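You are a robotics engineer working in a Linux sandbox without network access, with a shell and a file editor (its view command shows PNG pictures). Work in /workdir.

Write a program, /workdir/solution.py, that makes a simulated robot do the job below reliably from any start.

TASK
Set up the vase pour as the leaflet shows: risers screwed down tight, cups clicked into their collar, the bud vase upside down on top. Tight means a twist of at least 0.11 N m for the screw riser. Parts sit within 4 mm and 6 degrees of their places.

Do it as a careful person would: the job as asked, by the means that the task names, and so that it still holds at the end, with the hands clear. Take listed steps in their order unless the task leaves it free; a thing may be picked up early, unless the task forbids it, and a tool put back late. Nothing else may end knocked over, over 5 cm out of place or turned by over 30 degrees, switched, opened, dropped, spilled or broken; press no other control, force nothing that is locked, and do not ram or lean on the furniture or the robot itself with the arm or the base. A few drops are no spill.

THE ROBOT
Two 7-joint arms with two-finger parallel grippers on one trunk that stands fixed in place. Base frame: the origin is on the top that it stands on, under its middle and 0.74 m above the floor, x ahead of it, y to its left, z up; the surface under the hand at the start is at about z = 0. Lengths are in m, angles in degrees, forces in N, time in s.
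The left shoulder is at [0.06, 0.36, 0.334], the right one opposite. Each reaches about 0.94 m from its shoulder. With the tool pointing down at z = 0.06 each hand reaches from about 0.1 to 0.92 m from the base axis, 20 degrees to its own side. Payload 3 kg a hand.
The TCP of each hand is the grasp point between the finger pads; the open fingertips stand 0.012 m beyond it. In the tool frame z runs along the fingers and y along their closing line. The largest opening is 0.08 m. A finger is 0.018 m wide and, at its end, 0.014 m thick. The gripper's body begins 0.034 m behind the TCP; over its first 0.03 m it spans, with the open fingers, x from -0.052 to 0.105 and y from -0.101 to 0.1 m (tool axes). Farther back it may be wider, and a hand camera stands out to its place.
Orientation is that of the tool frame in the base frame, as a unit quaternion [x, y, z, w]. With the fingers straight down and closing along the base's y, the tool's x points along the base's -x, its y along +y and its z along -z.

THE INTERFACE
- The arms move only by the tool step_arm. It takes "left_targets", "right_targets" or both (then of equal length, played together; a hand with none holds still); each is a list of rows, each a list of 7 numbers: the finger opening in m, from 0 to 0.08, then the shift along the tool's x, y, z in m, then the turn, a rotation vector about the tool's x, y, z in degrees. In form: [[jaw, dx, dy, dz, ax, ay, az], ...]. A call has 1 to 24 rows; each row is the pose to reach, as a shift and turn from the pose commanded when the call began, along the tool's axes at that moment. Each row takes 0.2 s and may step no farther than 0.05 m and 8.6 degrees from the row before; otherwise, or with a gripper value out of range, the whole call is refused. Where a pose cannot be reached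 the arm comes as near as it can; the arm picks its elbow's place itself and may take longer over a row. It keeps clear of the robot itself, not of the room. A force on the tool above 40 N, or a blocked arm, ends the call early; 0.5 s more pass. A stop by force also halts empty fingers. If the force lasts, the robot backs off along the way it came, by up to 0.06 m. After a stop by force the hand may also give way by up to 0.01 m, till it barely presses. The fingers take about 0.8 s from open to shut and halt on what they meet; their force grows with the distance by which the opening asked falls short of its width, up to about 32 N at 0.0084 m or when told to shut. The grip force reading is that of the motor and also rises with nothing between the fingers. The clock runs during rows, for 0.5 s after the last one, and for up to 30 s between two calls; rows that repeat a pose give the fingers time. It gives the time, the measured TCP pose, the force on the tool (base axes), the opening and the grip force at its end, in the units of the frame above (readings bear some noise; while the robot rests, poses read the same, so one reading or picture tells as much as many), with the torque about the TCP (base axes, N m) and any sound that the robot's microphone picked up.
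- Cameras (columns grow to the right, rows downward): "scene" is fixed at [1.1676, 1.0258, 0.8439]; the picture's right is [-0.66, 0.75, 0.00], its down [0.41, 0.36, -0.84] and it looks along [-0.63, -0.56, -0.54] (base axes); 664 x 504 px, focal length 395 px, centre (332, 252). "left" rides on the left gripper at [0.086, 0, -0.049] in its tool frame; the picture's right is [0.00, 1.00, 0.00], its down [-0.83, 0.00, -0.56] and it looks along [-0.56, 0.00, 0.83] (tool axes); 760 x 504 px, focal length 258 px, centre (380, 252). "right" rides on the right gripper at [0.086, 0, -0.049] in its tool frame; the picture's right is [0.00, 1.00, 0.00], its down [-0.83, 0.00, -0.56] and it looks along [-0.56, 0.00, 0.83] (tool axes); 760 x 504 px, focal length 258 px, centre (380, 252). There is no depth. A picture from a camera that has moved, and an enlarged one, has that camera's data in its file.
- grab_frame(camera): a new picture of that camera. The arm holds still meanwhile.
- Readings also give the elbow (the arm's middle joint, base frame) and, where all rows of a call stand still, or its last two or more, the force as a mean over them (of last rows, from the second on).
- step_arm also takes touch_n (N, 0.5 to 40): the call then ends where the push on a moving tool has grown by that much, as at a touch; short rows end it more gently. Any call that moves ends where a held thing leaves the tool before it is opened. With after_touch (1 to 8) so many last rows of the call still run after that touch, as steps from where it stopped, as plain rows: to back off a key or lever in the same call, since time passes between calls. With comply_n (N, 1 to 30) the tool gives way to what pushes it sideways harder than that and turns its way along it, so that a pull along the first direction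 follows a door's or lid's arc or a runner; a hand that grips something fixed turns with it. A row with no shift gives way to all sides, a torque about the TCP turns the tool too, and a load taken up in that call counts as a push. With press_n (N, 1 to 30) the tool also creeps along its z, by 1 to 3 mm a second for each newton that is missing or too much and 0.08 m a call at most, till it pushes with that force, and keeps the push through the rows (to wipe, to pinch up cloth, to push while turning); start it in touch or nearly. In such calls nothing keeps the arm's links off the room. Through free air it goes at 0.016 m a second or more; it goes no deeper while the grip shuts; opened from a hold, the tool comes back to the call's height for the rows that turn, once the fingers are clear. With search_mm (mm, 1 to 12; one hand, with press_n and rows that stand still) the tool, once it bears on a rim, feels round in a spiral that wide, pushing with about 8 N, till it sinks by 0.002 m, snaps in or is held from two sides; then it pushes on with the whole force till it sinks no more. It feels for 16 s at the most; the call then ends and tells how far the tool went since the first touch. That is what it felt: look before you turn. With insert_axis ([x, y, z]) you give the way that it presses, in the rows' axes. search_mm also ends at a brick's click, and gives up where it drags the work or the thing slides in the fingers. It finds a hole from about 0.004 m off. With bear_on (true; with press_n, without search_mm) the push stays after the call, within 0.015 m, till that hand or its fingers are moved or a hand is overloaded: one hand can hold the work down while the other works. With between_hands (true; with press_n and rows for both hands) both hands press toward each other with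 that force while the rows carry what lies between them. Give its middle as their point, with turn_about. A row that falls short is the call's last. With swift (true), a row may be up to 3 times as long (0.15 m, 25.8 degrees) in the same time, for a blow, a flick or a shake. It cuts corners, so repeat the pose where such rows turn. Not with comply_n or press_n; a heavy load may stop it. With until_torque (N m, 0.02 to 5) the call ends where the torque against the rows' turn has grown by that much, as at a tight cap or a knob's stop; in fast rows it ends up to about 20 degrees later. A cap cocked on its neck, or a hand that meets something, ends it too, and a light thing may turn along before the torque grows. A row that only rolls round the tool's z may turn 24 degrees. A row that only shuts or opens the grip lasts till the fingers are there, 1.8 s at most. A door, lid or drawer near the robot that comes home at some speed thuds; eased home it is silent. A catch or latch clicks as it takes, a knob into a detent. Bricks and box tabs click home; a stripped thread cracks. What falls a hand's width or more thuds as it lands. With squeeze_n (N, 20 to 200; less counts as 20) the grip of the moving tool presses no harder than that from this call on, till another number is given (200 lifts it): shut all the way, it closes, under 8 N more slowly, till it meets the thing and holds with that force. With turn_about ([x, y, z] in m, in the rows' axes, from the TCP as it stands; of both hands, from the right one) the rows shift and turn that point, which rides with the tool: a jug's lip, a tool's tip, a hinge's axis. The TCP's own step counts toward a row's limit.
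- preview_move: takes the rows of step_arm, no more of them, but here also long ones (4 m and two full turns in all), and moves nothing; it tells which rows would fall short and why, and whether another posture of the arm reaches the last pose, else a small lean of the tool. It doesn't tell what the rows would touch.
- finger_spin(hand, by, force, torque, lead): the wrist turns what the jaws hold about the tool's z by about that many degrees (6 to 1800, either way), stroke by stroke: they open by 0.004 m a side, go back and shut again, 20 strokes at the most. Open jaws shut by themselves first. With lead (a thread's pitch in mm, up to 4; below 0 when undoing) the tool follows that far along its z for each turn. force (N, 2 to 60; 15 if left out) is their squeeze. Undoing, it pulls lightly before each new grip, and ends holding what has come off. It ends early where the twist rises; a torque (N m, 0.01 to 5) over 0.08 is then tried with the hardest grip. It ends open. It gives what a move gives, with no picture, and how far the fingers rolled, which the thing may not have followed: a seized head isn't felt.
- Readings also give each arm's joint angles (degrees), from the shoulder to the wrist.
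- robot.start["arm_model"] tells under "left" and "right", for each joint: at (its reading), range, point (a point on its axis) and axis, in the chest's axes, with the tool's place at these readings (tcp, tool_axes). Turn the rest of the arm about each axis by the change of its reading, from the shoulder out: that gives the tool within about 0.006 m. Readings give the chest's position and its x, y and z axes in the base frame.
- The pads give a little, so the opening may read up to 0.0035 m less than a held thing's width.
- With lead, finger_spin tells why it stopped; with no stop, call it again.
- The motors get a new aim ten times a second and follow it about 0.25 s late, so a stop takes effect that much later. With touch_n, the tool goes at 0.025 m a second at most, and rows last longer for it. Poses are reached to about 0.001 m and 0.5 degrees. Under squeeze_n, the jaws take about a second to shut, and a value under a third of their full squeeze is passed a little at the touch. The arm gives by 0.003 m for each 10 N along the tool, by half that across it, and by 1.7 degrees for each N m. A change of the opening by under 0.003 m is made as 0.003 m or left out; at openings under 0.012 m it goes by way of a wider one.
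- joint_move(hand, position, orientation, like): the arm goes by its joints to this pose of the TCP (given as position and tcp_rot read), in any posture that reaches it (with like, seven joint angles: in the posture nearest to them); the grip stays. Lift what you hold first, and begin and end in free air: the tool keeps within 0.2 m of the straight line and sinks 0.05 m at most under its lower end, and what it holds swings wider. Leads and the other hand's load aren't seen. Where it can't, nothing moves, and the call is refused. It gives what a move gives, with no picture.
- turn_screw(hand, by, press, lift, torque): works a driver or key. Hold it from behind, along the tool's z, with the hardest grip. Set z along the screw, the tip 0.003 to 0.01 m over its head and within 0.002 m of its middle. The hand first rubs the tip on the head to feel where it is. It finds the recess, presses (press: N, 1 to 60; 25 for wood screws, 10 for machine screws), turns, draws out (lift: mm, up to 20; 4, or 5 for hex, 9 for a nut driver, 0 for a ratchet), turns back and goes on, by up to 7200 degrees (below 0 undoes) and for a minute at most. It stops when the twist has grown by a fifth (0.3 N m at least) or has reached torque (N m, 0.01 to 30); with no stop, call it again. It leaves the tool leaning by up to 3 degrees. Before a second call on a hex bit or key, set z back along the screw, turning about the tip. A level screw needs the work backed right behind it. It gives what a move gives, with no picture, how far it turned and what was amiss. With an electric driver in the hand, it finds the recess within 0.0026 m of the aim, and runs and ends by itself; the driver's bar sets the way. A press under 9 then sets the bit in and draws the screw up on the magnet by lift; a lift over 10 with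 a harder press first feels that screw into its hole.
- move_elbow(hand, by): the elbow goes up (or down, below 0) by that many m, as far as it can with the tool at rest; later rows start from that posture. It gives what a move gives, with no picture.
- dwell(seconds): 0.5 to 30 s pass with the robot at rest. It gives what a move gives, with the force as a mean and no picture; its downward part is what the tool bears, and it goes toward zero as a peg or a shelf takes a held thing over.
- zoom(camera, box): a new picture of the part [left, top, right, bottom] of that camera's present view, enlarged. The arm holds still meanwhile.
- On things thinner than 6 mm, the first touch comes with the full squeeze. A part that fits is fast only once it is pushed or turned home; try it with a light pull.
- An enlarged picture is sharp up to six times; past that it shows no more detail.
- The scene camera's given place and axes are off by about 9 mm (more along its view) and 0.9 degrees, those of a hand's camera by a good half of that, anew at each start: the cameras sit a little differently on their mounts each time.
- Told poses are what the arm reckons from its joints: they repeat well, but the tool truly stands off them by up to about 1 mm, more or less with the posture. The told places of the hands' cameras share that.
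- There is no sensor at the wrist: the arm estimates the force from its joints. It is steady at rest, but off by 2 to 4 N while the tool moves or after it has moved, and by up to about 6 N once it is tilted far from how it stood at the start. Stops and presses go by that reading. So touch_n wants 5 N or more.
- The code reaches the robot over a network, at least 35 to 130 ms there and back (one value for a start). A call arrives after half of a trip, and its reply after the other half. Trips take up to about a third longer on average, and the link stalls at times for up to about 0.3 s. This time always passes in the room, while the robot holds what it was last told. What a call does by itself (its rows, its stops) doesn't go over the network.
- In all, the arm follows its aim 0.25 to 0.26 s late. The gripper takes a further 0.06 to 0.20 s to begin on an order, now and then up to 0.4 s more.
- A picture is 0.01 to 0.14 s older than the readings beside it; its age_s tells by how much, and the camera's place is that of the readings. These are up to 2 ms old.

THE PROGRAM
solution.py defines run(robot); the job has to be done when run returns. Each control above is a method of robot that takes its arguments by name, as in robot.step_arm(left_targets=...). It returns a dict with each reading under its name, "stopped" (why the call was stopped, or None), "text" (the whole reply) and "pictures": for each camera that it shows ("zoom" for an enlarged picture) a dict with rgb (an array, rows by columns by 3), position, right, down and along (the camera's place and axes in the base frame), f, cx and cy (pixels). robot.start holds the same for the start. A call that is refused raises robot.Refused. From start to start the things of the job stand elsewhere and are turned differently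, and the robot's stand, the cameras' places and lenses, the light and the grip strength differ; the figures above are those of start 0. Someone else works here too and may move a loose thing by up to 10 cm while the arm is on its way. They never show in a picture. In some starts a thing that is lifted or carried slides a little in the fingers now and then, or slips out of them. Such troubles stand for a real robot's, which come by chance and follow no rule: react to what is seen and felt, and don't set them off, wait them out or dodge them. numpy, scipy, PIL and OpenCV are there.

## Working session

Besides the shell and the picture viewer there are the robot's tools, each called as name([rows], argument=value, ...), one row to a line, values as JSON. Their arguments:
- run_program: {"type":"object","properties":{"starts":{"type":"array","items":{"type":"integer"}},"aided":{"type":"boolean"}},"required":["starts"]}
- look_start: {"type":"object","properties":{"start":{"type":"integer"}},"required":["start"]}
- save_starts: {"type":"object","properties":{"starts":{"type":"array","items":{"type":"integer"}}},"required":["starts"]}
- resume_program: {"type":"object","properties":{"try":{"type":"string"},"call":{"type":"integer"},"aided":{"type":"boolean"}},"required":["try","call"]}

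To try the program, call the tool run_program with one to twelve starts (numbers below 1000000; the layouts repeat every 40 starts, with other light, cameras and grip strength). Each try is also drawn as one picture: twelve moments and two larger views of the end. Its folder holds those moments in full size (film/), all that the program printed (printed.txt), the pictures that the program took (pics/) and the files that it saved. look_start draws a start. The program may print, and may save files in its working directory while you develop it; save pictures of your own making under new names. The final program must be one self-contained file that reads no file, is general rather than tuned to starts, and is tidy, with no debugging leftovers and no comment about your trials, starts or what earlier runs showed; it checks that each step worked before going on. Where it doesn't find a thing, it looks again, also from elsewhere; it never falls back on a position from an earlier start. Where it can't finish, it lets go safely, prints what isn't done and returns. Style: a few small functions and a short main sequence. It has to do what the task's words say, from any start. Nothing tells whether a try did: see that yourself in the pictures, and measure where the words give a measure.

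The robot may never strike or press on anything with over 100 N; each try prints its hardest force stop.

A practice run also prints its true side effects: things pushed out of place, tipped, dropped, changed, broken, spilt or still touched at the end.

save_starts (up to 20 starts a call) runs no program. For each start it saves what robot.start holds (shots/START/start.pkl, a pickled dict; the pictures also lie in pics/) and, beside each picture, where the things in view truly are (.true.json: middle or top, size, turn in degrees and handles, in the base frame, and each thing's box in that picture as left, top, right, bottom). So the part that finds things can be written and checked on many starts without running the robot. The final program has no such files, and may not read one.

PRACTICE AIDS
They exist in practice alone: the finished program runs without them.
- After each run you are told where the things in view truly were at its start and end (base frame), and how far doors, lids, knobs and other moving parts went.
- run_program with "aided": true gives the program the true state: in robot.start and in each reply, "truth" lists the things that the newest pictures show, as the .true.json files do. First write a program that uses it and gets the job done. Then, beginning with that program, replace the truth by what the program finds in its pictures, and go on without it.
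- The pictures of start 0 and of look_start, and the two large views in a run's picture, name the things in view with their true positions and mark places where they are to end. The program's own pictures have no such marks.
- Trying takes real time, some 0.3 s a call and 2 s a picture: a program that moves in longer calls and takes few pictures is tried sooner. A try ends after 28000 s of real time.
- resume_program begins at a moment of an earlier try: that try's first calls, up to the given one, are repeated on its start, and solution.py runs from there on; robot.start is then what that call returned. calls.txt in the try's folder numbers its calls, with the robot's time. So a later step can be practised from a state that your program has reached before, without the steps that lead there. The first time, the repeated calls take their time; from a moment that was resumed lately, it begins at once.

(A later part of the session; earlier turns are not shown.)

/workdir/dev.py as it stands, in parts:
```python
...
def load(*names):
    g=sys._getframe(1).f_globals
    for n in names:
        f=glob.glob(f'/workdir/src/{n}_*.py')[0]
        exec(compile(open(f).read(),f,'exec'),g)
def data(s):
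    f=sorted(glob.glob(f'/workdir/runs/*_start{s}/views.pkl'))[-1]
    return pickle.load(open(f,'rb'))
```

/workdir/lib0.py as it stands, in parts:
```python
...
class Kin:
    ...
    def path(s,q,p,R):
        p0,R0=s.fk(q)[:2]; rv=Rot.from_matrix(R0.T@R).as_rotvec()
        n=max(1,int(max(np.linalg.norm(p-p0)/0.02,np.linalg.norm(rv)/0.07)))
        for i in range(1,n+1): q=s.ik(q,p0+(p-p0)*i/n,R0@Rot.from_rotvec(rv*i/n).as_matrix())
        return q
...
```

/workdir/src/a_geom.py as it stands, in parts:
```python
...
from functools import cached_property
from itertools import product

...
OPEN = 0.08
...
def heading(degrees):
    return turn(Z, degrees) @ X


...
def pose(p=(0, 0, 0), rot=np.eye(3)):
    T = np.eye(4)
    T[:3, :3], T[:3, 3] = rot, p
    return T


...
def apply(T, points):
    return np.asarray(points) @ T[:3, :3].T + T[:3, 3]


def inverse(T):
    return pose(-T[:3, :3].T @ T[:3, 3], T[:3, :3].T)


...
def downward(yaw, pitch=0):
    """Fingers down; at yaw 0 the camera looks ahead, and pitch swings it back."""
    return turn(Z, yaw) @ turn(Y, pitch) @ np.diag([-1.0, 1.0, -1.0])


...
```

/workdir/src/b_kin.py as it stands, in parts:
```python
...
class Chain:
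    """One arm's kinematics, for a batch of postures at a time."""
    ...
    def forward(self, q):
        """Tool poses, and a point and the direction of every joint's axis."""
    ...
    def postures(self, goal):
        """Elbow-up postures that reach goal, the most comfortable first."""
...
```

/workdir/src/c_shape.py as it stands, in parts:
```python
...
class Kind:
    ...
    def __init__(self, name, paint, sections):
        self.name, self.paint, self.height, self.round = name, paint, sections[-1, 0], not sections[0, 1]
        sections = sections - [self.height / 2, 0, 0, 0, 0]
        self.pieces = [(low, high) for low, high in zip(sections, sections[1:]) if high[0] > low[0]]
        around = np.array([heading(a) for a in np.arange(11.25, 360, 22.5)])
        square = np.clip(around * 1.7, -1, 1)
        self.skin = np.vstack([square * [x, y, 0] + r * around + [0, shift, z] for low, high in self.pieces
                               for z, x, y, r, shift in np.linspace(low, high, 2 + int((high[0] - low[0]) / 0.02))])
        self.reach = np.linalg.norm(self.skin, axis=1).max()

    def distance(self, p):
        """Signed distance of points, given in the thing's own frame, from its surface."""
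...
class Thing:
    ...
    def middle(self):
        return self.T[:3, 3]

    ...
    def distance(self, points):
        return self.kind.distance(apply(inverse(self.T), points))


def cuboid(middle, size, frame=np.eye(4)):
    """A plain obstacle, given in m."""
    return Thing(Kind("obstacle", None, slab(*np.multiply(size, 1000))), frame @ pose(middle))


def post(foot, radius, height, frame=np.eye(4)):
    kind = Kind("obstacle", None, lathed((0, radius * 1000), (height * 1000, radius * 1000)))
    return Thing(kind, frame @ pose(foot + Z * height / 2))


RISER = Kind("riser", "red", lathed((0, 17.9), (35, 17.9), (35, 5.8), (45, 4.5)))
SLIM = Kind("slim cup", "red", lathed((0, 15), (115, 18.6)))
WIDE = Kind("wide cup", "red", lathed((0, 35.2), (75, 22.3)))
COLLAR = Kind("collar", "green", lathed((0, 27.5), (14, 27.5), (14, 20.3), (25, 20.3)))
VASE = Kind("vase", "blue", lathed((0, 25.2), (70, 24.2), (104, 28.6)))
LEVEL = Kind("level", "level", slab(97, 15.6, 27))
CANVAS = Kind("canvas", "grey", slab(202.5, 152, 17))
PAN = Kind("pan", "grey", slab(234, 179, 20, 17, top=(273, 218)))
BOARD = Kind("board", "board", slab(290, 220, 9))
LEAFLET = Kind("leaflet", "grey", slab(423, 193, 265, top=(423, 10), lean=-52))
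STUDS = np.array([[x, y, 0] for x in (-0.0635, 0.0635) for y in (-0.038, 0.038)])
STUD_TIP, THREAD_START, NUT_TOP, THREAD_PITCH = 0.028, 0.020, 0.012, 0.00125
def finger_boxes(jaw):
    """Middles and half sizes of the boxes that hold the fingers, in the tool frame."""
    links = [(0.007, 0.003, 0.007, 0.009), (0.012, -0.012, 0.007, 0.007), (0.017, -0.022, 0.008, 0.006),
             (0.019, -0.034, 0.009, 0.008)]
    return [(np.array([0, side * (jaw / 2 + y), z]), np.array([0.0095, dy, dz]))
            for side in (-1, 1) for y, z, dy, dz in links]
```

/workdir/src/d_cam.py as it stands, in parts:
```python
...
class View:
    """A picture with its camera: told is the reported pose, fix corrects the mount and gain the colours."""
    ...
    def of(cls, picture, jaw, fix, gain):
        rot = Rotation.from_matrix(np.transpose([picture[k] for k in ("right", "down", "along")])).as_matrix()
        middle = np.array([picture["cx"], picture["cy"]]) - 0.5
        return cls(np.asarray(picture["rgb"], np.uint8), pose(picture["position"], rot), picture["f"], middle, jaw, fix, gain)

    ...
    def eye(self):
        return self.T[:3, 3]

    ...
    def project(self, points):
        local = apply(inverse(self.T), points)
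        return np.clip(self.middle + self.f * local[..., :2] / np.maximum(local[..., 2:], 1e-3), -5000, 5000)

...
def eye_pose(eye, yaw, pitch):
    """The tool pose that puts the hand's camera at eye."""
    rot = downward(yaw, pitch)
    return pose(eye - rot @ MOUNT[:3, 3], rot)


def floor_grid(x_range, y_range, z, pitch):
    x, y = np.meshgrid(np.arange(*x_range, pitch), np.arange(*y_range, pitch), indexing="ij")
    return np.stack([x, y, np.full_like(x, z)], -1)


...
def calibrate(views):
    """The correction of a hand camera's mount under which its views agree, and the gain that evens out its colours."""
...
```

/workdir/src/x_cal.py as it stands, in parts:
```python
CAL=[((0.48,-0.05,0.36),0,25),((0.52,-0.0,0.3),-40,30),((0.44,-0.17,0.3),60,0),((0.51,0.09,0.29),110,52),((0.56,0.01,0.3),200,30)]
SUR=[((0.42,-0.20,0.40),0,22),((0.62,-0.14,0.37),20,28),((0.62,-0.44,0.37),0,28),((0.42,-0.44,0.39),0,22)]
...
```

```bash
cd /workdir; cat src/e_see.py src/x_base.py src/x_cal.py dev.py; cat tv.py t.py; nproc; free -g
```

```text
# ---------------------------------------------------------------- finding things in pictures

def outline(views, paint):
    """Rays through the outlines of a paint's patches: eye, direction, outward normal and angular length of each."""
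    found = [np.zeros((0, 10))]
    for view in views:
        inside = cv2.erode(view.clear, np.ones((7, 7)), borderValue=0)
        for contour in cv2.findContours(view.masks[paint], cv2.RETR_LIST, cv2.CHAIN_APPROX_NONE)[0]:
            pixels = contour[:, 0]
            if len(pixels) > 30:
                chord = unit(np.roll(pixels, -3, 0) - np.roll(pixels, 3, 0))
                edge = pixels + 0.45 * chord[:, ::-1] * [-1, 1]
                rays = view.rays(edge)
                normals = unit(np.cross(rays, view.rays(edge + chord)))
                table = np.column_stack([np.tile(view.eye, (len(rays), 1)), rays, normals, np.full(len(rays), 1 / view.f)])
                found.append(table[inside[pixels[:, 1], pixels[:, 0]] > 0])
    return np.vstack(found)


def rays_near(thing, rays, most):
    off = np.linalg.norm(np.cross(thing.middle - rays[:, :3], rays[:, 3:6]), axis=1)
    near = rays[off < thing.kind.reach + 0.015]
    stride = 1 + len(near) // most
    return near[::stride] * np.r_[np.ones(9), stride]


def grazes(thing, rays):
    """For outline rays: their nearest point to the thing, and their gap to it (large if it faces away)."""
    eyes, directions, normals = rays[:, :3], rays[:, 3:6], rays[:, 6:9]
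    points = eyes + directions * np.sum((thing.middle - eyes) * directions, 1, keepdims=True)
    for span, count in ((1, 21), (0.1, 7), (0.025, 7)):
        along = points[:, None] + directions[:, None] * np.linspace(-span, span, count)[:, None] * thing.kind.reach
        gaps = thing.distance(along)
        points = along[np.arange(len(rays)), gaps.argmin(1)]
    facing = thing.distance(points + 0.004 * normals) - thing.distance(points - 0.004 * normals) > 0.002
    return points, np.where(facing, gaps.min(1), 1)


def fit(thing, rays, free=ANY_MOTION, scales=(8, 6, 4, 3, 2, 1.5, 1, 1)):
    """A copy of a thing, moved by the motions in free till the outline rays graze it."""
    for scale in np.array(scales) / 1000:
        near = rays_near(thing, rays, 400 if scale > 0.0015 else 1200)
        points, gaps = grazes(thing, near)
        J = np.hstack([near[:, 6:9], np.cross(points - thing.middle, near[:, 6:9])])
        weights = 1 / (1 + (gaps / scale) ** 2) ** 2
        damping = np.diag([1, 1, 1] + [thing.kind.reach ** 2] * 3) / 2
        v = free.T @ np.linalg.solve(free @ (J.T * weights @ J + damping) @ free.T, free @ (J.T @ (weights * gaps)))
        thing = Thing(thing.kind, pose(thing.middle + v[:3], nudge(v)[:3, :3] @ thing.T[:3, :3]))
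    return thing


def support(thing, views, rays):
    """The share of a thing's outline that the views bear out."""
    expected = 0.05
    for view in views:
        hull = cv2.convexHull(view.project(thing.skin).astype(np.int32))
        expected += np.sum(cv2.polylines(np.zeros_like(view.clear), [hull], True, 1) & view.clear) / view.f
    near = rays_near(thing, rays, 2000)
    return np.sum(near[:, 9] * np.exp(-(grazes(thing, near)[1] / (0.0014 + 0.006 * thing.kind.reach)) ** 2)) / expected


def best_fit(kind, starts, views, rays, free):
    fits = [fit(Thing(kind, T), rays, free) for T in starts]
    return max(((thing, support(thing, views, rays)) for thing in fits), key=lambda pair: pair[1])


def occupied(views, paint, points):
    """How surely each point lies in something of this paint; a view in which other parts hide it has no say."""
    votes, voters = 0, 0
    for view in views:
        others = view.masks["red"] | view.masks["green"] | view.masks["blue"] | view.masks["grey"] * (paint == "board")
        votes = votes + view.sample(view.clear & view.masks[paint], points).astype(np.float32)
        voters = voters + view.sample(view.clear & (view.masks[paint] | 1 - others), points).astype(np.float32)
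    return (votes / np.maximum(voters, 1)) ** 3 * (voters >= 2)


def vacated(thing, view):
    """Whether bare wood shows where a thing should be."""
    core = apply(thing.T, 0.7 * thing.kind.skin)
    return view.sample(view.clear & view.masks["wood"] & 1 - view.masks[thing.kind.paint], core).mean() > 0.15


def rested(kind, rot, spot):
    """The pose in which a thing that is turned by rot just touches the ground at the height of spot."""
    return pose(spot - Z * (kind.skin @ rot[2]).min(), rot)


def resting_turns(kind):
    if kind.round:
        return [axes(Z), axes(-Z)][:1 if kind is RISER else 2] + [axes(heading(a)) for a in range(0, 360, 20)]
    yaws = range(-135, -44, 5) if kind is LEAFLET else range(0, 180, 6)
    return [turn(Z, a) @ turn(X, roll) for a in yaws for roll in ((0, 90) if kind is LEVEL else (0,))]


def search(kind, count, views, known=(), ground=0.006, free=ANY_MOTION, least=0.4):
    """Finds up to count things of a kind anywhere on the desk, apart from the known ones."""
    z = ground + min(0.016, 0.7 * kind.height)
    grid = floor_grid((0.05, 0.9), (-0.72, 0.72), z, 0.003)
    span = 0.003 * (int(kind.reach / 0.003) + 4)
    patch = floor_grid((-span, span + 0.001), (-span, span + 0.001), z, 0.003)
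    taken, rays = occupied(views, kind.paint, grid), outline(views, kind.paint)
    rests, scores, found = [rested(kind, rot, Z * ground) for rot in resting_turns(kind)], [], []
    for T in rests:
        gap = Thing(kind, T).distance(patch)
        core, halo = gap < 0, (gap > 0.003) & (gap < 0.012)
        scores.append(cv2.filter2D(taken, -1, core / core.sum() - 0.6 * halo / halo.sum(), borderType=cv2.BORDER_CONSTANT))
    scores = np.array(scores)
    for thing in known:
        scores[:, thing.distance(grid) < 0] = 0
    for _ in range(count + 6):
        _, row, col = np.unravel_index(scores.argmax(), scores.shape)
        window = np.s_[max(row - 4, 0):row + 5, max(col - 4, 0):col + 5]
        local = scores[(slice(None), *window)].reshape(len(rests), -1)
        if len(found) == count or local.max() < 0.25:
            break
        starts = [shifted(rests[k], grid[window].reshape(-1, 3)[local[k].argmax()] * [1, 1, 0])
                  for k in np.argsort(-local.max(1))[:10] if local[k].max() > 0.7 * local.max()]
        best, backing = best_fit(kind, starts, views, rays, free)
        best.backing, best.score = backing, local.max()
        scores[:, np.linalg.norm(grid - grid[row, col], axis=2) < max(0.015, 0.25 * kind.reach)] = 0
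        if backing > least and all(thing.distance(best.middle) > 0 for thing in [*known, *found]):
            found.append(best)
            scores[:, best.distance(grid) < 0.004] = 0
    return found
import pickle
CAM_P=np.array([0.086,0,-0.049]); CAM_A=unit([-0.5625,0,0.8269])
def cam_pose(at,yaw,pitch,dist):
    R=downward(yaw,pitch); return pose(np.asarray(at,float)-dist*(R@CAM_A)-R@CAM_P,R)
LOG=None
def log(*a):
    global LOG
    if LOG is None: LOG=open('log.txt','w')
    print(*a,file=LOG,flush=True)
class XArm:
    def __init__(s,robot,side):
        s.robot=robot; s.side=side; s.take(robot.start); s.T=s.M.copy(); s.jaw=0.08 if s.w>0.07 else 0.0
        s.K=Chain(robot.start,side) if 'arm_model' in robot.start else None
    def take(s,r):
        s.r=r; s.M=pose(r[s.side+'_position'],Rotation.from_quat(r[s.side+'_tcp_rot']).as_matrix())
        s.w=r[s.side+'_width']; s.f=np.array(r[s.side+'_force']); s.q=np.radians(r[s.side+'_joint angles'])
    def say(s,tag):
        r=s.r
        extra=[l for l in r['text'].split('\n') if not l.startswith(('left_','right_','chest','clock','head','left joints','right joints'))]
        log(tag,'t',r['clock'],'p',np.round(s.M[:3,3]*1000,1),'err',np.round((s.M-s.T)[:3,3]*1000,1),'w',s.w,'gf',r[s.side+'_finger_force'],'F',s.f,'Tq',r[s.side+'_wrist_torque'],extra)
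    def rows(s,poses,jaw=None):
        if jaw is not None: s.jaw=jaw
        out=[]
        for P in poses:
            D=inverse(s.T)@P; out.append([s.jaw,*map(float,D[:3,3]),*map(float,Rotation.from_matrix(D[:3,:3]).as_rotvec(degrees=True))])
        return out
    def go(s,T=None,jaw=None,step=0.03,deg=8.0,hold=0,**kw):
        T=s.T if T is None else T
        poses=line(s.T,T,step,deg)+[T]*hold
        for k in range(0,len(poses),24):
            ch=poses[k:k+24]
            r=s.robot.step_arm(**{s.side+'_targets':s.rows(ch,jaw)},**kw); s.take(r); s.T=ch[-1]
            if r['stopped'] or np.linalg.norm((s.M-s.T)[:3,3])>0.01:
                s.T=s.M.copy(); break
        return r
    def jm(s,T,q=None):
        q=s.K.postures(T)[0] if q is None else q
        r=s.robot.joint_move(hand=s.side,position=T[:3,3].tolist(),orientation=Rotation.from_matrix(T[:3,:3]).as_quat().tolist(),like=np.degrees(q).tolist())
        s.take(r); s.T=T.copy()
    def call(s,name,**kw):
        r=getattr(s.robot,name)(**kw); s.take(r); return r
    def pic(s):
        r=s.robot.grab_frame(camera=s.side); s.truth=r.get('truth'); return r['pictures'][s.side]
    def zoom(s,box):
        return s.robot.zoom(camera=s.side,box=[int(b) for b in box])['pictures']['zoom']
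def xproject(pic,P):
    d=np.asarray(P,float)-pic['position']; z=d@np.array(pic['along'])
    return np.stack([pic['cx']+pic['f']*(d@np.array(pic['right']))/z,pic['cy']+pic['f']*(d@np.array(pic['down']))/z],-1)
CAL=[((0.48,-0.05,0.36),0,25),((0.52,-0.0,0.3),-40,30),((0.44,-0.17,0.3),60,0),((0.51,0.09,0.29),110,52),((0.56,0.01,0.3),200,30)]
SUR=[((0.42,-0.20,0.40),0,22),((0.62,-0.14,0.37),20,28),((0.62,-0.44,0.37),0,28),((0.42,-0.44,0.39),0,22)]
def run(robot):
    out=[]
    A={s:XArm(robot,s) for s in('left','right')}
    truth={}
    def keep(tr):
        for t in (tr['things'] if isinstance(tr,dict) else tr): truth[(t['name'],tuple(t['centre']))]=t
    keep(robot.start['truth'])
    for s,o,g in(('right','left',1),('left','right',-1)):
        A[o].jm(pose([0.42,0.48*g,0.33],downward(0)))
        for tag,views in (('cal',CAL[::-1]),('sur',SUR)):
            for (x,y,z),yaw,pitch in views:
                A[s].jm(eye_pose((x,y*g,z),yaw*g,pitch))
                out.append((s,tag,A[s].pic())); keep(A[s].truth)
    pickle.dump((out,list(truth.values()),{k:v for k,v in robot.start.items() if k!='pictures'}),open('views.pkl','wb'))
import pickle,glob,time,sys,os
def load(*names):
    g=sys._getframe(1).f_globals
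    for n in names:
        f=glob.glob(f'/workdir/src/{n}_*.py')[0]
        exec(compile(open(f).read(),f,'exec'),g)
def data(s):
    f=sorted(glob.glob(f'/workdir/runs/*_start{s}/views.pkl'))[-1]
    return pickle.load(open(f,'rb'))
from dev import *
load('a','b','c','d','e')
fixes=pickle.load(open('fixes.pkl','rb'))
def views(s):
    out,truth,start=data(s); R=[]
    for side in('right','left'):
        V=[(tag,View.of(p,fixes[s,side],OPEN)) for sd,tag,p in out if sd==side]
        g=floor_grid((0.35,0.7),(-0.5,0.5),0,0.01)
        tab=np.median(np.vstack([v.sample(v.rgb,v.project(g))[v.sample(v.clear(),v.project(g))>0] for t,v in V if t=='cal']),0)
        for tag,v in V:
            v.masks=paint_masks(v.rgb*(np.array([132,110,87])/tab)); v.tag=tag; v.side=side; R.append(v)
    return R,[t for t in truth if t['centre'][2]>-0.1]
def draw(v,th,im,col=(0,255,255)):
    h,w=im.shape[:2]
    for lo,hi in th.kind.pieces:
        ar=np.array([heading(a) for a in np.arange(2.5,360,5)])
        P=np.vstack([np.sign(ar)*[x,y,0]+r*ar+[0,sh,z] for z,x,y,r,sh in(lo,hi)])
        u=v.project(apply(th.T,P)); cv2.polylines(im,[cv2.convexHull((u*16).astype(np.int32))],True,col,1,cv2.LINE_AA,4)
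K={k.name:k for k in(RISER,SLIM,WIDE,COLLAR,VASE,LEVEL,CANVAS,PAN,BOARD,LEAFLET)}
NAMES={'screw riser':RISER,'slim cup':SLIM,'wide cup':WIDE,'cup collar':COLLAR,'bud vase':VASE,'pocket level':LEVEL,'white canvas':CANVAS,'drip pan':PAN}
if __name__=='__main__':
  for s in range(4):
    V,truth=views(s)
    for t in truth:
        if t['name'] in NAMES: print(s,t)
exec(open('tv.py').read().split("if __name__")[0])
FLAT=np.eye(6)[[0,1,5]]
res={}
for s in map(int,sys.argv[1:]):
    V,truth=views(s)
    R=[v for v in V if v.side=='right' and v.tag=='sur']; L=[v for v in V if v.side=='left' and v.tag=='sur']
    known=[]
    for kind,n,vs,kw in((PAN,1,R+L,dict(ground=0,free=FLAT)),(CANVAS,1,L,dict(ground=0.036)),(WIDE,1,L,{}),(VASE,1,L,{}),(SLIM,1,R,{}),(RISER,4,R,{}),(COLLAR,1,R,{}),(LEVEL,1,R,{})):
        t0=time.time(); F=search(kind,n,vs,known,**kw); dt=time.time()-t0; known+=F
        T=[t for t in truth if NAMES.get(t['name']) is kind]
        if len(F)<n: print(s,kind.name,'MISSING',len(F))
        for f in F:
            t=min(T,key=lambda t:np.linalg.norm(t['centre']-f.middle))
            print(s,kind.name,'t%.1f'%dt,'err',np.round((f.middle-t['centre'])*1000,1),'tilt %.0f/%d'%(angle(f.axis,Z),t['tilt']),'yaw %.1f/%d'%(bearing(f.axis if kind.round else f.T[:3,0]),t['yaw']),'sc %.2f'%f.score,np.round(f.backing[:10:2],2))
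    pickle.dump([(k.kind.name,k.T) for k in known],open(f'found{s}.pkl','wb'))
2
               total        used        free      shared  buff/cache   available
Mem:               3           0           3           0           0           3
Swap:              0           0           0
```

View /workdir/start0/pics/000_scene.png

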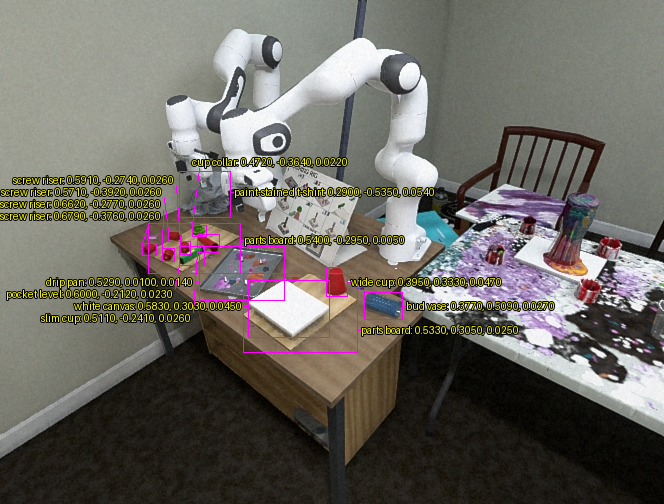

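```bash
cd /workdir; ls runs runs/012_start0 shots/0 shots/0/pics; python3 -c "
from dev import *
out,truth,start=data(0)
for t in truth: print(t)
print([(a,b) for a,b,c in out])
print(start.keys())
print(out[0][2].keys())
"; cat mont.py; python3 -c "import pyflakes" ; python3 -c "import mujoco"; python3 -c "import numba"; python3 --version
```

```text
runs:
002_start0
003_start0
003_start1
003_start2
004_start0
004_start1
004_start2
004_start3
005_start2
006_start3
007_start1
007_start4
007_start9
008_start1
008_start4
008_start9
009_start9
010_start9
011_start9
012_start0
012_start1
012_start10
012_start11
012_start2
012_start3
012_start4
012_start5
012_start6
012_start7
012_start8
012_start9
013_start12
013_start13
013_start14
013_start15
013_start16
013_start17
013_start18
013_start19

runs/012_start0:
calls.txt
film
film.png
pics
printed.txt
solution.py
views.pkl

shots/0:
pics
start.pkl

shots/0/pics:
000_left.json
000_left.png
000_left.true.json
000_right.json
000_right.png
000_right.true.json
000_scene.json
000_scene.png
000_scene.true.json
{'name': 'drip pan', 'centre': [0.529, 0.01, 0.014], 'size': [0.27, 0.215, 0.028], 'yaw': -153.0, 'tilt': 0, 'foot_top_z': [0.0, 0.028]}
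{'name': 'white canvas', 'centre': [0.583, 0.303, 0.045], 'size': [0.203, 0.152, 0.017], 'yaw': 88.0, 'tilt': 0, 'foot_top_z': [0.036, 0.053]}
{'name': 'pocket level', 'centre': [0.6, -0.212, 0.023], 'size': [0.1, 0.016, 0.028], 'yaw': -173.0, 'tilt': 0, 'foot_top_z': [0.009, 0.037]}
{'name': 'wide cup', 'centre': [0.395, 0.333, 0.047], 'size': [0.07, 0.07, 0.075], 'yaw': -55.0, 'tilt': 0, 'foot_top_z': [0.009, 0.084]}
{'name': 'bud vase', 'centre': [0.377, 0.509, 0.027], 'size': [0.058, 0.058, 0.104], 'yaw': -168.0, 'tilt': 88, 'foot_top_z': [-0.016, 0.069]}
{'name': 'screw riser', 'centre': [0.679, -0.376, 0.026], 'size': [0.036, 0.034, 0.045], 'yaw': -74.0, 'tilt': 90, 'foot_top_z': [0.009, 0.043]}
{'name': 'screw riser', 'centre': [0.662, -0.277, 0.026], 'size': [0.036, 0.034, 0.045], 'yaw': 133.0, 'tilt': 90, 'foot_top_z': [0.009, 0.043]}
{'name': 'screw riser', 'centre': [0.571, -0.392, 0.026], 'size': [0.036, 0.034, 0.045], 'yaw': 23.0, 'tilt': 90, 'foot_top_z': [0.009, 0.043]}
{'name': 'screw riser', 'centre': [0.591, -0.274, 0.026], 'size': [0.036, 0.034, 0.045], 'yaw': 149.0, 'tilt': 90, 'foot_top_z': [0.009, 0.043]}
{'name': 'cup collar', 'centre': [0.472, -0.364, 0.022], 'size': [0.056, 0.056, 0.025], 'yaw': 97.0, 'tilt': 0, 'foot_top_z': [0.009, 0.034]}
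{'name': 'slim cup', 'centre': [0.511, -0.241, 0.026], 'size': [0.038, 0.036, 0.115], 'yaw': 176.0, 'tilt': 89, 'foot_top_z': [0.006, 0.045]}
{'name': 'parts board', 'centre': [0.54, -0.295, 0.005], 'size': [0.22, 0.29, 0.009], 'yaw': 97.0, 'tilt': 0, 'foot_top_z': [0.0, 0.009]}
{'name': 'parts board', 'centre': [0.533, 0.305, 0.025], 'size': [0.22, 0.29, 0.049], 'yaw': 88.0, 'tilt': 0, 'foot_top_z': [0.0, 0.049]}
{'name': 'paint-stained t-shirt', 'centre': [0.29, -0.535, 0.054], 'corners': [[0.187, -0.632, 0.011], [0.407, -0.629, 0.009], [0.406, -0.51, 0.009], [0.209, -0.462, 0.104]], 'top_z': 0.17, 'own_corners': [[0.269, -0.629, 0.002], [0.273, -0.592, 0.001], [0.368, -0.634, 0.021], [0.306, -0.63, 0.002]], 'lies_open': 0.12, 'neck': [0.289, -0.486, 0.099]}
{'name': 'leaflet', 'centre': [0.19, 0.039, 0.133], 'size': [0.42, 0.193, 0.265], 'yaw': 82.0, 'tilt': 0, 'foot_top_z': [0.0, 0.265]}
[('right', 'cal'), ('right', 'cal'), ('right', 'cal'), ('right', 'cal'), ('right', 'cal'), ('right', 'sur'), ('right', 'sur'), ('right', 'sur'), ('right', 'zoom'), ('right', 'zoom'), ('right', 'zoom'), ('left', 'cal'), ('left', 'cal'), ('left', 'cal'), ('left', 'cal'), ('left', 'cal'), ('left', 'sur'), ('left', 'sur'), ('left', 'sur'), ('left', 'zoom'), ('left', 'zoom')]
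dict_keys(['stopped', 'text', 'clock', 'left_position', 'left_tcp_rot', 'left_force', 'left_wrist_torque', 'left_width', 'left_finger_force', 'left_joint angles', 'left_elbow', 'right_position', 'right_tcp_rot', 'right_force', 'right_wrist_torque', 'right_width', 'right_finger_force', 'right_joint angles', 'right_elbow', 'chest position', 'chest axes', 'truth', 'arm_model'])
dict_keys(['position', 'right', 'down', 'along', 'f', 'cx', 'cy', 'age_s', 'rgb'])
import sys,glob
from PIL import Image, ImageDraw
# usage: mont.py dir cols scale ids...
d,cols,sc=sys.argv[1],int(sys.argv[2]),float(sys.argv[3])
fs=[]
for i in sys.argv[4:]:
    fs+=sorted(glob.glob(f'{d}/pics/{int(i):03d}_*.png')) if i.isdigit() else sorted(glob.glob(f'{d}/{i}'))
w,h=int(760*sc),int(504*sc)
W=Image.new('RGB',(w*cols,h*((len(fs)+cols-1)//cols)))
for k,f in enumerate(fs):
    im=Image.open(f).convert('RGB'); im.thumbnail((w,h),Image.LANCZOS) if sc<=1 else None
    ImageDraw.Draw(im).text((2,2),f.split('/')[-1],fill=(255,255,0))
    W.paste(im,((k%cols)*w,(k//cols)*h))
W.save('/workdir/m.png')
Python 3.13.15Traceback (most recent call last):
  File "<string>", line 1, in <module>
    import pyflakes
ModuleNotFoundError: No module named 'pyflakes'
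Traceback (most recent call last):
  File "<string>", line 1, in <module>
    import numba
ModuleNotFoundError: No module named 'numba'
```

```bash
cd /workdir; ls runs/012_start0/pics | head -60; python3 mont.py runs/012_start0 2 1.0 'pics/*_right.png' >/dev/null; python3 - <<'E'
from dev import *
from PIL import Image
import numpy as np
out,truth,start=data(0)
ims=[p['rgb'] for s,t,p in out if t=='sur']
W=np.vstack([np.hstack(ims[0:2]),np.hstack(ims[3:5])])
Image.fromarray(np.uint8(W)).save('m.png')
E
```

```text
000_left.json
000_left.png
000_right.json
000_right.png
000_scene.json
000_scene.png
004_right.json
004_right.png
006_right.json
006_right.png
009_right.json
009_right.png
011_right.json
011_right.png
013_right.json
013_right.png
016_right.json
016_right.png
018_right.json
018_right.png
020_right.json
020_right.png
021_zoom.json
021_zoom.png
022_zoom.json
022_zoom.png
023_zoom.json
023_zoom.png
027_left.json
027_left.png
030_left.json
030_left.png
032_left.json
032_left.png
035_left.json
035_left.png
037_left.json
037_left.png
039_left.json
039_left.png
041_left.json
041_left.png
044_left.json
044_left.png
045_zoom.json
045_zoom.png
046_zoom.json
046_zoom.png
```

View /workdir/m.png

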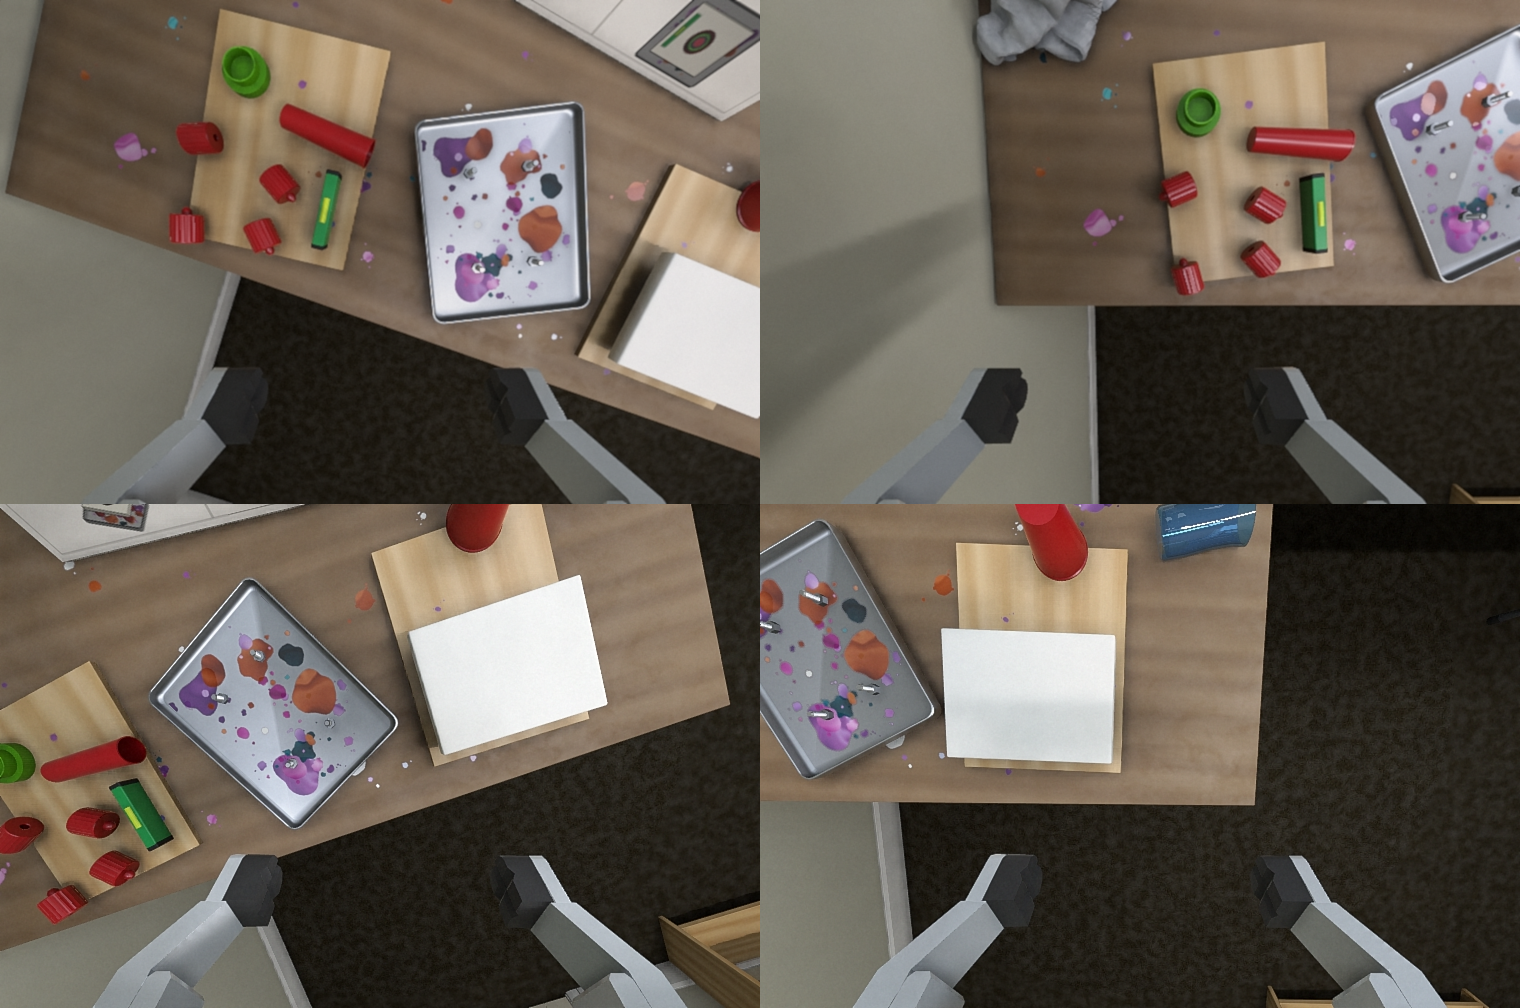

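```bash
cd /workdir; ls runs/011_start9 runs/011_start9/pics runs/010_start9; tail -c 2500 runs/011_start9/log.txt; echo; tail -c 2500 runs/010_start9/log.txt; cut -c1-150 runs/010_start9/calls.txt | tail -12; python3 - <<'E'
from dev import *
load('a','b')
out,truth,start=data(0)
K=Chain(start,'right')
q=np.radians([start['right_joint angles']])
T,p,d=K.forward(q); np.set_printoptions(precision=3,suppress=True)
print(T[0]);print(p[0]);print(d[0]);print(np.degrees(K.limits).T)
E
```

```text
runs/010_start9:
calls.txt
film
film.png
log.txt
pics
printed.txt
solution.py

runs/011_start9:
calls.txt
film
film.png
log.txt
pics
printed.txt
solution.py

runs/011_start9/pics:
038_right.json
038_right.png
043_right.json
043_right.png
048_right.json
048_right.png
052_right.json
052_right.png
055_right.json
055_right.png
s', 'fingers rolled', 'strokes', 'truth', 'pictures', 'arm_model'])
free t 196.8 p [527.7  16.7  39.3] err [0. 0. 0.] w 0.0548 gf 0.1 F [ 1.  -1.8  0. ] Tq [0.28, 0.1, -0.05] []
shut t 198.7 p [527.7  16.7  39.3] err [0. 0. 0.] w 0.0356 gf 46.7 F [ 0.9 -1.9  0. ] Tq [0.27, 0.11, -0.02] []
   TRUTH drip pan [0.595, 0.05, 0.014] -5.0 0 [0.0, 0.028]
   TRUTH screw riser [0.527, 0.017, 0.035] 153.0 0 [0.012, 0.057]
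turn 1 t 200.3 p [527.7  16.8  39.3] err [0.  0.1 0. ] w 0.0356 gf 45.3 F [ 1.3 -1.9  0.2] Tq [0.28, 0.13, 0.12] []
   rolled 0.7
turn 2 t 201.7 p [527.7  16.8  39.3] err [0.  0.1 0. ] w 0.0356 gf 46.0 F [ 1.2 -1.6  0.5] Tq [0.28, 0.09, 0.1] []
   rolled 1.3
turn 3 t 203.2 p [527.7  16.8  39.3] err [0.  0.1 0. ] w 0.0356 gf 45.7 F [ 1.  -1.1  0. ] Tq [0.23, 0.09, 0.07] []
   rolled 2.5
turn 4 t 204.6 p [527.7  16.8  39.3] err [0.  0.1 0. ] w 0.0356 gf 45.8 F [ 1.2 -1.3 -0.2] Tq [0.21, 0.17, 0.08] []
   rolled 3.7
   TRUTH drip pan [0.595, 0.05, 0.014] -5.0 0 [0.0, 0.028]
   TRUTH screw riser [0.527, 0.017, 0.035] 149.0 0 [0.012, 0.057]
turn 6 t 206.2 p [527.6  16.8  39.3] err [-0.1  0.1  0. ] w 0.0356 gf 45.9 F [ 0.8 -0.9  0.5] Tq [0.18, 0.1, 0.41] []
   rolled 5.0
turn 8 t 207.6 p [527.1  17.4  39.5] err [-0.6  0.7  0.2] w 0.0356 gf 45.8 F [-0.9  1.4 -0.3] Tq [0.2, 0.07, 0.75] []
   rolled 6.4
turn 10 t 209.1 p [527.6  17.   39.4] err [-0.1  0.3  0.1] w 0.0359 gf 46.3 F [-1.5  1.5  0.3] Tq [0.13, 0.04, 0.8] []
   rolled 8.4
   TRUTH drip pan [0.596, 0.046, 0.014] -8.0 0 [0.0, 0.028]
   TRUTH screw riser [0.527, 0.017, 0.035] 145.0 0 [0.012, 0.057]
turn 13 t 210.6 p [527.7  17.1  39.4] err [0.  0.4 0.1] w 0.0359 gf 46.5 F [0.5 0.6 0.3] Tq [0.15, 0.12, 0.66] []
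   rolled 11.4
turn 16 t 212.1 p [527.   17.7  39.4] err [-0.7  1.   0.1] w 0.0359 gf 46.2 F [-1.   2.2  0.5] Tq [0.16, 0.13, 0.7] []
   rolled 14.6
turn 20 t 213.5 p [527.2  17.5  39.3] err [-0.5  0.8  0. ] w 0.0359 gf 45.7 F [0.2 3.4 0.3] Tq [0.04, 0.12, 0.7] []
   rolled 18.6
   TRUTH drip pan [0.598, 0.041, 0.014] -13.0 0 [0.0, 0.028]
   TRUTH screw riser [0.527, 0.018, 0.035] 140.0 0 [0.012, 0.057]
turn 25 t 215.1 p [527.2  17.   39.3] err [-0.5  0.3  0. ] w 0.0359 gf 45.7 F [-1.1  3.5  0.6] Tq [-0.1, 0.15, 0.74] []
   rolled 23.7
turn 30 t 216.5 p [526.8  16.8  39.3] err [-0.9  0.1  0. ] w 0.0356 gf 45.8 F [-3.3  1.2  2.3] Tq [-0.15, -0.09, 0.62] []
   rolled 28.8
   TRUTH drip pan [0.6, 0.039, 0.014] -15.0 0 [0.0, 0.028]
   TRUTH screw riser [0.528, 0.018, 0.035] 138.0 0 [0.012, 0.057]

'left_elbow', 'right_position', 'right_tcp_rot', 'right_force', 'right_mean force', 'right_wrist_torque', 'right_width', 'right_finger_force', 'right_joint angles', 'right_elbow', 'chest position', 'chest axes', 'fingers rolled', 'strokes', 'truth', 'pictures'])
   TRUTH drip pan [0.595, 0.05, 0.014] -5.0 0 [0.0, 0.028]
   TRUTH screw riser [0.528, 0.017, 0.04] 148.0 0 [0.017, 0.062]
   TRUTH screw riser [0.64, -0.243, 0.026] -51.0 90 [0.009, 0.043]
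   TRUTH screw riser [0.621, -0.314, 0.026] -91.0 90 [0.009, 0.043]
   TRUTH screw riser [0.622, -0.104, 0.022] 165.0 112 [-0.005, 0.048]
spin t 132.3 p [528.7  17.   41.1] err [0. 0. 0.] w 0.0548 gf 0.0 F [ 0.  -0.4  0.4] Tq [0.13, 0.0, -0.09] ['fingers rolled: 720.0', 'strokes: 6']
dict_keys(['stopped', 'text', 'clock', 'left_position', 'left_tcp_rot', 'left_force', 'left_mean force', 'left_wrist_torque', 'left_width', 'left_finger_force', 'left_joint angles', 'left_elbow', 'right_position', 'right_tcp_rot', 'right_force', 'right_mean force', 'right_wrist_torque', 'right_width', 'right_finger_force', 'right_joint angles', 'right_elbow', 'chest position', 'chest axes', 'fingers rolled', 'strokes', 'truth', 'pictures'])
   TRUTH drip pan [0.595, 0.05, 0.014] -5.0 0 [0.0, 0.028]
   TRUTH screw riser [0.528, 0.017, 0.037] 146.0 0 [0.015, 0.06]
   TRUTH screw riser [0.64, -0.243, 0.026] -51.0 90 [0.009, 0.043]
   TRUTH screw riser [0.621, -0.314, 0.026] -91.0 90 [0.009, 0.043]
   TRUTH screw riser [0.622, -0.104, 0.022] 165.0 112 [-0.005, 0.048]
spin t 195.2 p [527.8  16.6  39.2] err [0. 0. 0.] w 0.0548 gf 0.1 F [ 1.  -1.8  0. ] Tq [0.27, 0.09, -0.06] ['fingers rolled: 693.0', 'strokes: 7', 'stopped: the twist at the wrist rose to the torque asked for']
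dict_keys(['stopped', 'text', 'clock', 'left_position', 'left_tcp_rot', 'left_force', 'left_mean force', 'left_wrist_torque', 'left_width', 'left_finger_force', 'left_joint angles', 'left_elbow', 'right_position', 'right_tcp_rot', 'right_force', 'right_mean force', 'right_wrist_torque', 'right_width', 'right_finger_force', 'right_joint angles', 'right_elbow', 'chest position', 'chest axes', 'fingers rolled', 'strokes', 'truth', 'pictures'])
   TRUTH drip pan [0.595, 0.05, 0.014] -5.0 0 [0.0, 0.028]
   TRUTH screw riser [0.527, 0.017, 0.035] 153.0 0 [0.012, 0.057]
   TRUTH screw riser [0.64, -0.243, 0.026] -51.0 90 [0.009, 0.043]
   TRUTH screw riser [0.621, -0.314, 0.026] -91.0 90 [0.009, 0.043]
   TRUTH screw riser [0.622, -0.104, 0.022] 165.0 112 [-0.005, 0.048]
17 18.4 s step_arm
18 19.6 s step_arm
19 20.9 s step_arm
20 22.1 s step_arm
21 22.2 s grab_frame
22 22.4 s zoom
23 76.8 s finger_spin
24 76.9 s grab_frame
25 132.3 s finger_spin
26 132.4 s grab_frame
27 195.2 s finger_spin
28 195.5 s grab_frame
[[-1.    -0.001  0.001  0.498]
 [-0.001  1.    -0.    -0.247]
 [-0.001 -0.    -1.     0.284]
 [ 0.     0.     0.     1.   ]]
[[ 0.06  -0.36   0.334]
 [ 0.06  -0.36   0.334]
 [-0.011 -0.37   0.642]
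 [ 0.067 -0.35   0.661]
 [ 0.412 -0.267  0.491]
 [ 0.412 -0.267  0.491]
 [ 0.498 -0.247  0.384]]
[[ 0.     0.     1.   ]
 [-0.139  0.99   0.   ]
 [-0.223 -0.031  0.974]
 [-0.246  0.969 -0.025]
 [ 0.771  0.18  -0.611]
 [-0.227  0.974 -0.   ]
 [ 0.001 -0.    -1.   ]]
[[-164.  -99. -164.    6. -164.  -33. -209.]
 [ 164.   99.  164.  174.  164.  179.  119.]]
```

```bash
cd /workdir; sed -i 's/^from itertools import product/from itertools import product/' src/a_geom.py
cat > src/f_world.py <<'E'


# ---------------------------------------------------------------- room to move

def rod(a, b, radius):
    """A row of balls, each as x, y, z and radius."""
    return np.linspace([*a, radius], [*b, radius], 2 + int(np.linalg.norm(np.subtract(a, b)) / radius))


def beads(points, radius):
    return np.column_stack([points, np.full(len(points), radius)])


PALM = np.vstack([rod((x, -y, z), (x, y, z), radius) for x, y, z, radius in (
    (0, 0.078, -0.068, 0.036), (0.011, 0.092, -0.046, 0.014), (-0.011, 0.092, -0.046, 0.014),
    (-0.044, 0.01, -0.05, 0.013), (-0.04, 0.01, -0.072, 0.019), (0.08, 0.008, -0.071, 0.029),
    (0.045, 0.005, -0.09, 0.026), (0, 0, -0.135, 0.05), (0, 0, -0.175, 0.052), (0, 0, -0.22, 0.056))])


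def hand_balls(jaw, held=None):
    """Balls in the tool frame that cover the hand and what it holds."""
    spots = np.array(list(product((-1, 0, 1), (-1, 1), (-1, 1))))
    fingers = np.vstack([middle + spots * half for middle, half in finger_boxes(jaw)])
    return np.vstack([PALM, beads(fingers, 0.001), beads(held.skin if held else np.zeros((0, 3)), 0)])


def carried(balls, poses):
    """Balls of a moving frame at each of its poses."""
    points = balls[:, :3] @ poses[:, :3, :3].transpose(0, 2, 1) + poses[:, None, :3, 3]
    return np.concatenate([points, np.broadcast_to(balls[:, 3:], (*points.shape[:2], 1))], 2)


def arm_balls(chain, postures, hand):
    """Balls that cover hand, wrist and forearm in each posture."""
    poses, joints, directions = chain.forward(postures)
    wrist = [(joints[:, 5] + side * directions[:, 5], 0.062) for side in (-0.06, -0.02, 0.02, 0.06)]
    forearm = [(joints[:, 5] + t * (joints[:, 3] - joints[:, 5]), 0.08 + 0.02 * t) for t in np.linspace(0.17, 1, 6)]
    return np.concatenate([carried(hand, poses), np.stack([beads(*link) for link in wrist + forearm], 1)], 1)


PAN_PIECES = [cuboid((0, 0, -0.007), (0.25, 0.2, 0.006)),
              *(cuboid((side * 0.126, 0, 0), (0.022, 0.218, 0.02)) for side in (-1, 1)),
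              *(cuboid((0, side * 0.0985, 0), (0.273, 0.022, 0.02)) for side in (-1, 1)),
              *(post(stud - Z * 0.01, 0.006, STUD_TIP) for stud in STUDS)]


class Scene:
    """What is known of the desk: furniture that stays, the pan, the parts built on it and the loose ones."""

    def __init__(self):
        self.fixed, self.boards, self.built, self.loose = [], [], [], []
        self.pan = self.desk = None

    def obstacles(self):
        pan = [Thing(piece.kind, self.pan.T @ piece.T) for piece in PAN_PIECES] if self.pan else []
        return [*self.fixed, *self.boards, *pan, *self.built, *self.loose]

    def gaps(self, balls, without=()):
        """For each set of balls, how far it stays from the desk and from each obstacle (told up to 0.05 m)."""
        points, radii = balls[..., :3], balls[..., 3]
        gaps = [(points[..., 2] - radii).min(-1)]
        for thing in self.obstacles():
            if thing not in without:
                local = apply(inverse(thing.T), points)
                near = (np.abs(local) - thing.kind.half).max(-1) < radii + 0.05
                gap = np.full(radii.shape, 0.05)
                gap[near] = thing.kind.distance(local[near]) - radii[near]
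                gaps.append(gap.min(-1))
        return np.minimum(np.stack(gaps, -1), 0.05)

    def risk(self, balls):
        """For each set of balls, a cost that grows as things come close and is infinite where they touch."""
        gaps = self.gaps(balls)
        return np.where(gaps.min(-1) > 0, np.exp(-np.abs(gaps) / 0.005).sum(-1), np.inf)

    def on_pan(self, x, y, z):
        """The pose of the pan's axes at x and y from its middle and z above the desk."""
        return self.pan.T @ pose((x, y, z - self.pan.middle[2]))

    def move_pan(self, T):
        for thing in self.built:
            thing.T = T @ inverse(self.pan.T) @ thing.T
        self.pan.T = T

    def free_spots(self, thing, near, count=5):
        """Level places with room around them where a thing can be put down, the best first."""
        spots = floor_grid((0.3, 0.76), (-0.52, 0.53), 0, 0.015).reshape(-1, 3)
        spots = spots[[cv2.pointPolygonTest(self.desk, tuple(spot[:2]), True) > 0.05 + thing.kind.reach for spot in spots]]
        for board in self.boards:
            inside = (np.abs(apply(inverse(board.T), spots)) - board.kind.half)[:, :2].max(1)
            spots[inside < 0, 2] = board.kind.height
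            spots = spots[np.abs(inside) > thing.kind.reach]
        others = [other for other in self.obstacles() if other is not thing and other not in self.boards]
        room = np.min([other.distance(spots + Z * 0.015) for other in others], 0) - thing.kind.reach
        score = np.where(room > 0.012, np.minimum(room, 0.07), -1) - 0.15 * np.linalg.norm(spots - near, axis=1)
        best = []
        while len(best) < count and score.max() > -1:
            best.append(spots[score.argmax()])
            score[np.linalg.norm(spots - best[-1], axis=1) < 0.07] = -1
        return best
E
python3 - <<'E'
import re
s=open('/workdir/src/c_shape.py').read()
s=s.replace("        self.reach = np.linalg.norm(self.skin, axis=1).max()\n","        self.reach = np.linalg.norm(self.skin, axis=1).max()\n        self.half = np.abs(sections[:, [1, 2, 0]]).max(0) + sections[:, 3].max() * (X + Y)\n")
open('/workdir/src/c_shape.py','w').write(s)
s=open('/workdir/src/d_cam.py').read()
if not s.startswith('\n'): open('/workdir/src/d_cam.py','w').write('\n\n'+s)
E
cat > tv.py <<'E'
from dev import *
load('a','b','c','d','e','f')
def views(s):
    out,truth,start=data(s); R=[]
    fn=f'cache/fix{s}.pkl'
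    if not os.path.exists(fn):
        F={}
        for side in('right','left'):
            F[side]=calibrate([View.of(p,OPEN,np.eye(4),1) for sd,tag,p in out if sd==side and tag!='zoom'])
        pickle.dump(F,open(fn,'wb'))
    F=pickle.load(open(fn,'rb'))
    for sd,tag,p in out:
        if tag!='zoom':
            v=View.of(p,OPEN,*F[sd]); v.tag=tag; v.side=sd; R.append(v)
    return R,[t for t in truth if t['centre'][2]>-0.1]
def draw(v,th,im,col=(0,255,255)):
    for lo,hi in th.kind.pieces:
        ar=np.array([heading(a) for a in np.arange(2.5,360,5)])
        P=np.vstack([np.sign(ar)*[x,y,0]+r*ar+[0,sh,z] for z,x,y,r,sh in(lo,hi)])
        u=v.project(apply(th.T,P)); cv2.polylines(im,[cv2.convexHull((u*16).astype(np.int32))],True,col,1,cv2.LINE_AA,4)
NAMES={'screw riser':RISER,'slim cup':SLIM,'wide cup':WIDE,'cup collar':COLLAR,'bud vase':VASE,'pocket level':LEVEL,'white canvas':CANVAS,'drip pan':PAN,'parts board':BOARD,'leaflet':LEAFLET}
E
mkdir -p cache; cat > t3.py <<'E'
exec(open('tv.py').read())
# IK check of the survey views on several stands
exec(open('src/x_cal.py').read().split('def run')[0])
for s in (0,3,7):
    out,truth,start=data(s)
    for side,g in(('right',1),('left',-1)):
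        K=Chain(start,side)
        print(s,side,[len(K.postures(eye_pose((x,y*g,z),yaw*g,p))) for (x,y,z),yaw,p in CAL+SUR],len(K.postures(pose([0.42,-0.48*g,0.33],downward(0)))))
E
python3 t3.py; cat src/a_geom.py src/b_kin.py src/c_shape.py src/d_cam.py src/x_base.py src/x_cal.py > solution.py
cat > lint.py <<'E'
import sys,builtins,dis,types
src=open(sys.argv[1] if len(sys.argv)>1 else 'solution.py').read()
g={'__name__':'x'}; code=compile(src,'solution.py','exec'); import types as _t
m=_t.ModuleType('x'); sys.modules['x']=m; g=m.__dict__; exec(code,g)
used=set()
def walk(c):
    for i in dis.get_instructions(c):
        if i.opname in('LOAD_GLOBAL','LOAD_NAME','LOAD_ATTR','LOAD_METHOD'): used.add(i.argval)
        if i.opname=='LOAD_GLOBAL' and i.argval not in g and not hasattr(builtins,i.argval): print('undefined',i.argval,'in',c.co_name)
    for k in c.co_consts:
        if isinstance(k,types.CodeType): walk(k)
walk(code)
print('unused:',[k for k in g if k not in used and not k.startswith('__')])
E
python3 lint.py
```

```text
0 right [7, 7, 7, 7, 7, 7, 7, 7, 7] 5
0 left [7, 7, 7, 7, 7, 7, 7, 7, 7] 5
3 right [7, 7, 7, 7, 7, 7, 7, 7, 7] 5
3 left [7, 7, 7, 7, 7, 7, 7, 7, 7] 5
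7 right [7, 7, 7, 7, 7, 7, 7, 7, 7] 5
7 left [7, 7, 7, 7, 7, 7, 7, 7, 7] 5
unused: ['product', 'OPEN', 'FLAT_MOTION', 'bearing', 'angle', 'shifted', 'cuboid', 'post', 'RISER', 'SLIM', 'WIDE', 'COLLAR', 'VASE', 'LEVEL', 'CANVAS', 'PAN', 'BOARD', 'LEAFLET', 'STUDS', 'STUD_TIP', 'THREAD_START', 'NUT_TOP', 'THREAD_PITCH', 'View', 'calibrate', 'cam_pose', 'xproject', 'run']
```

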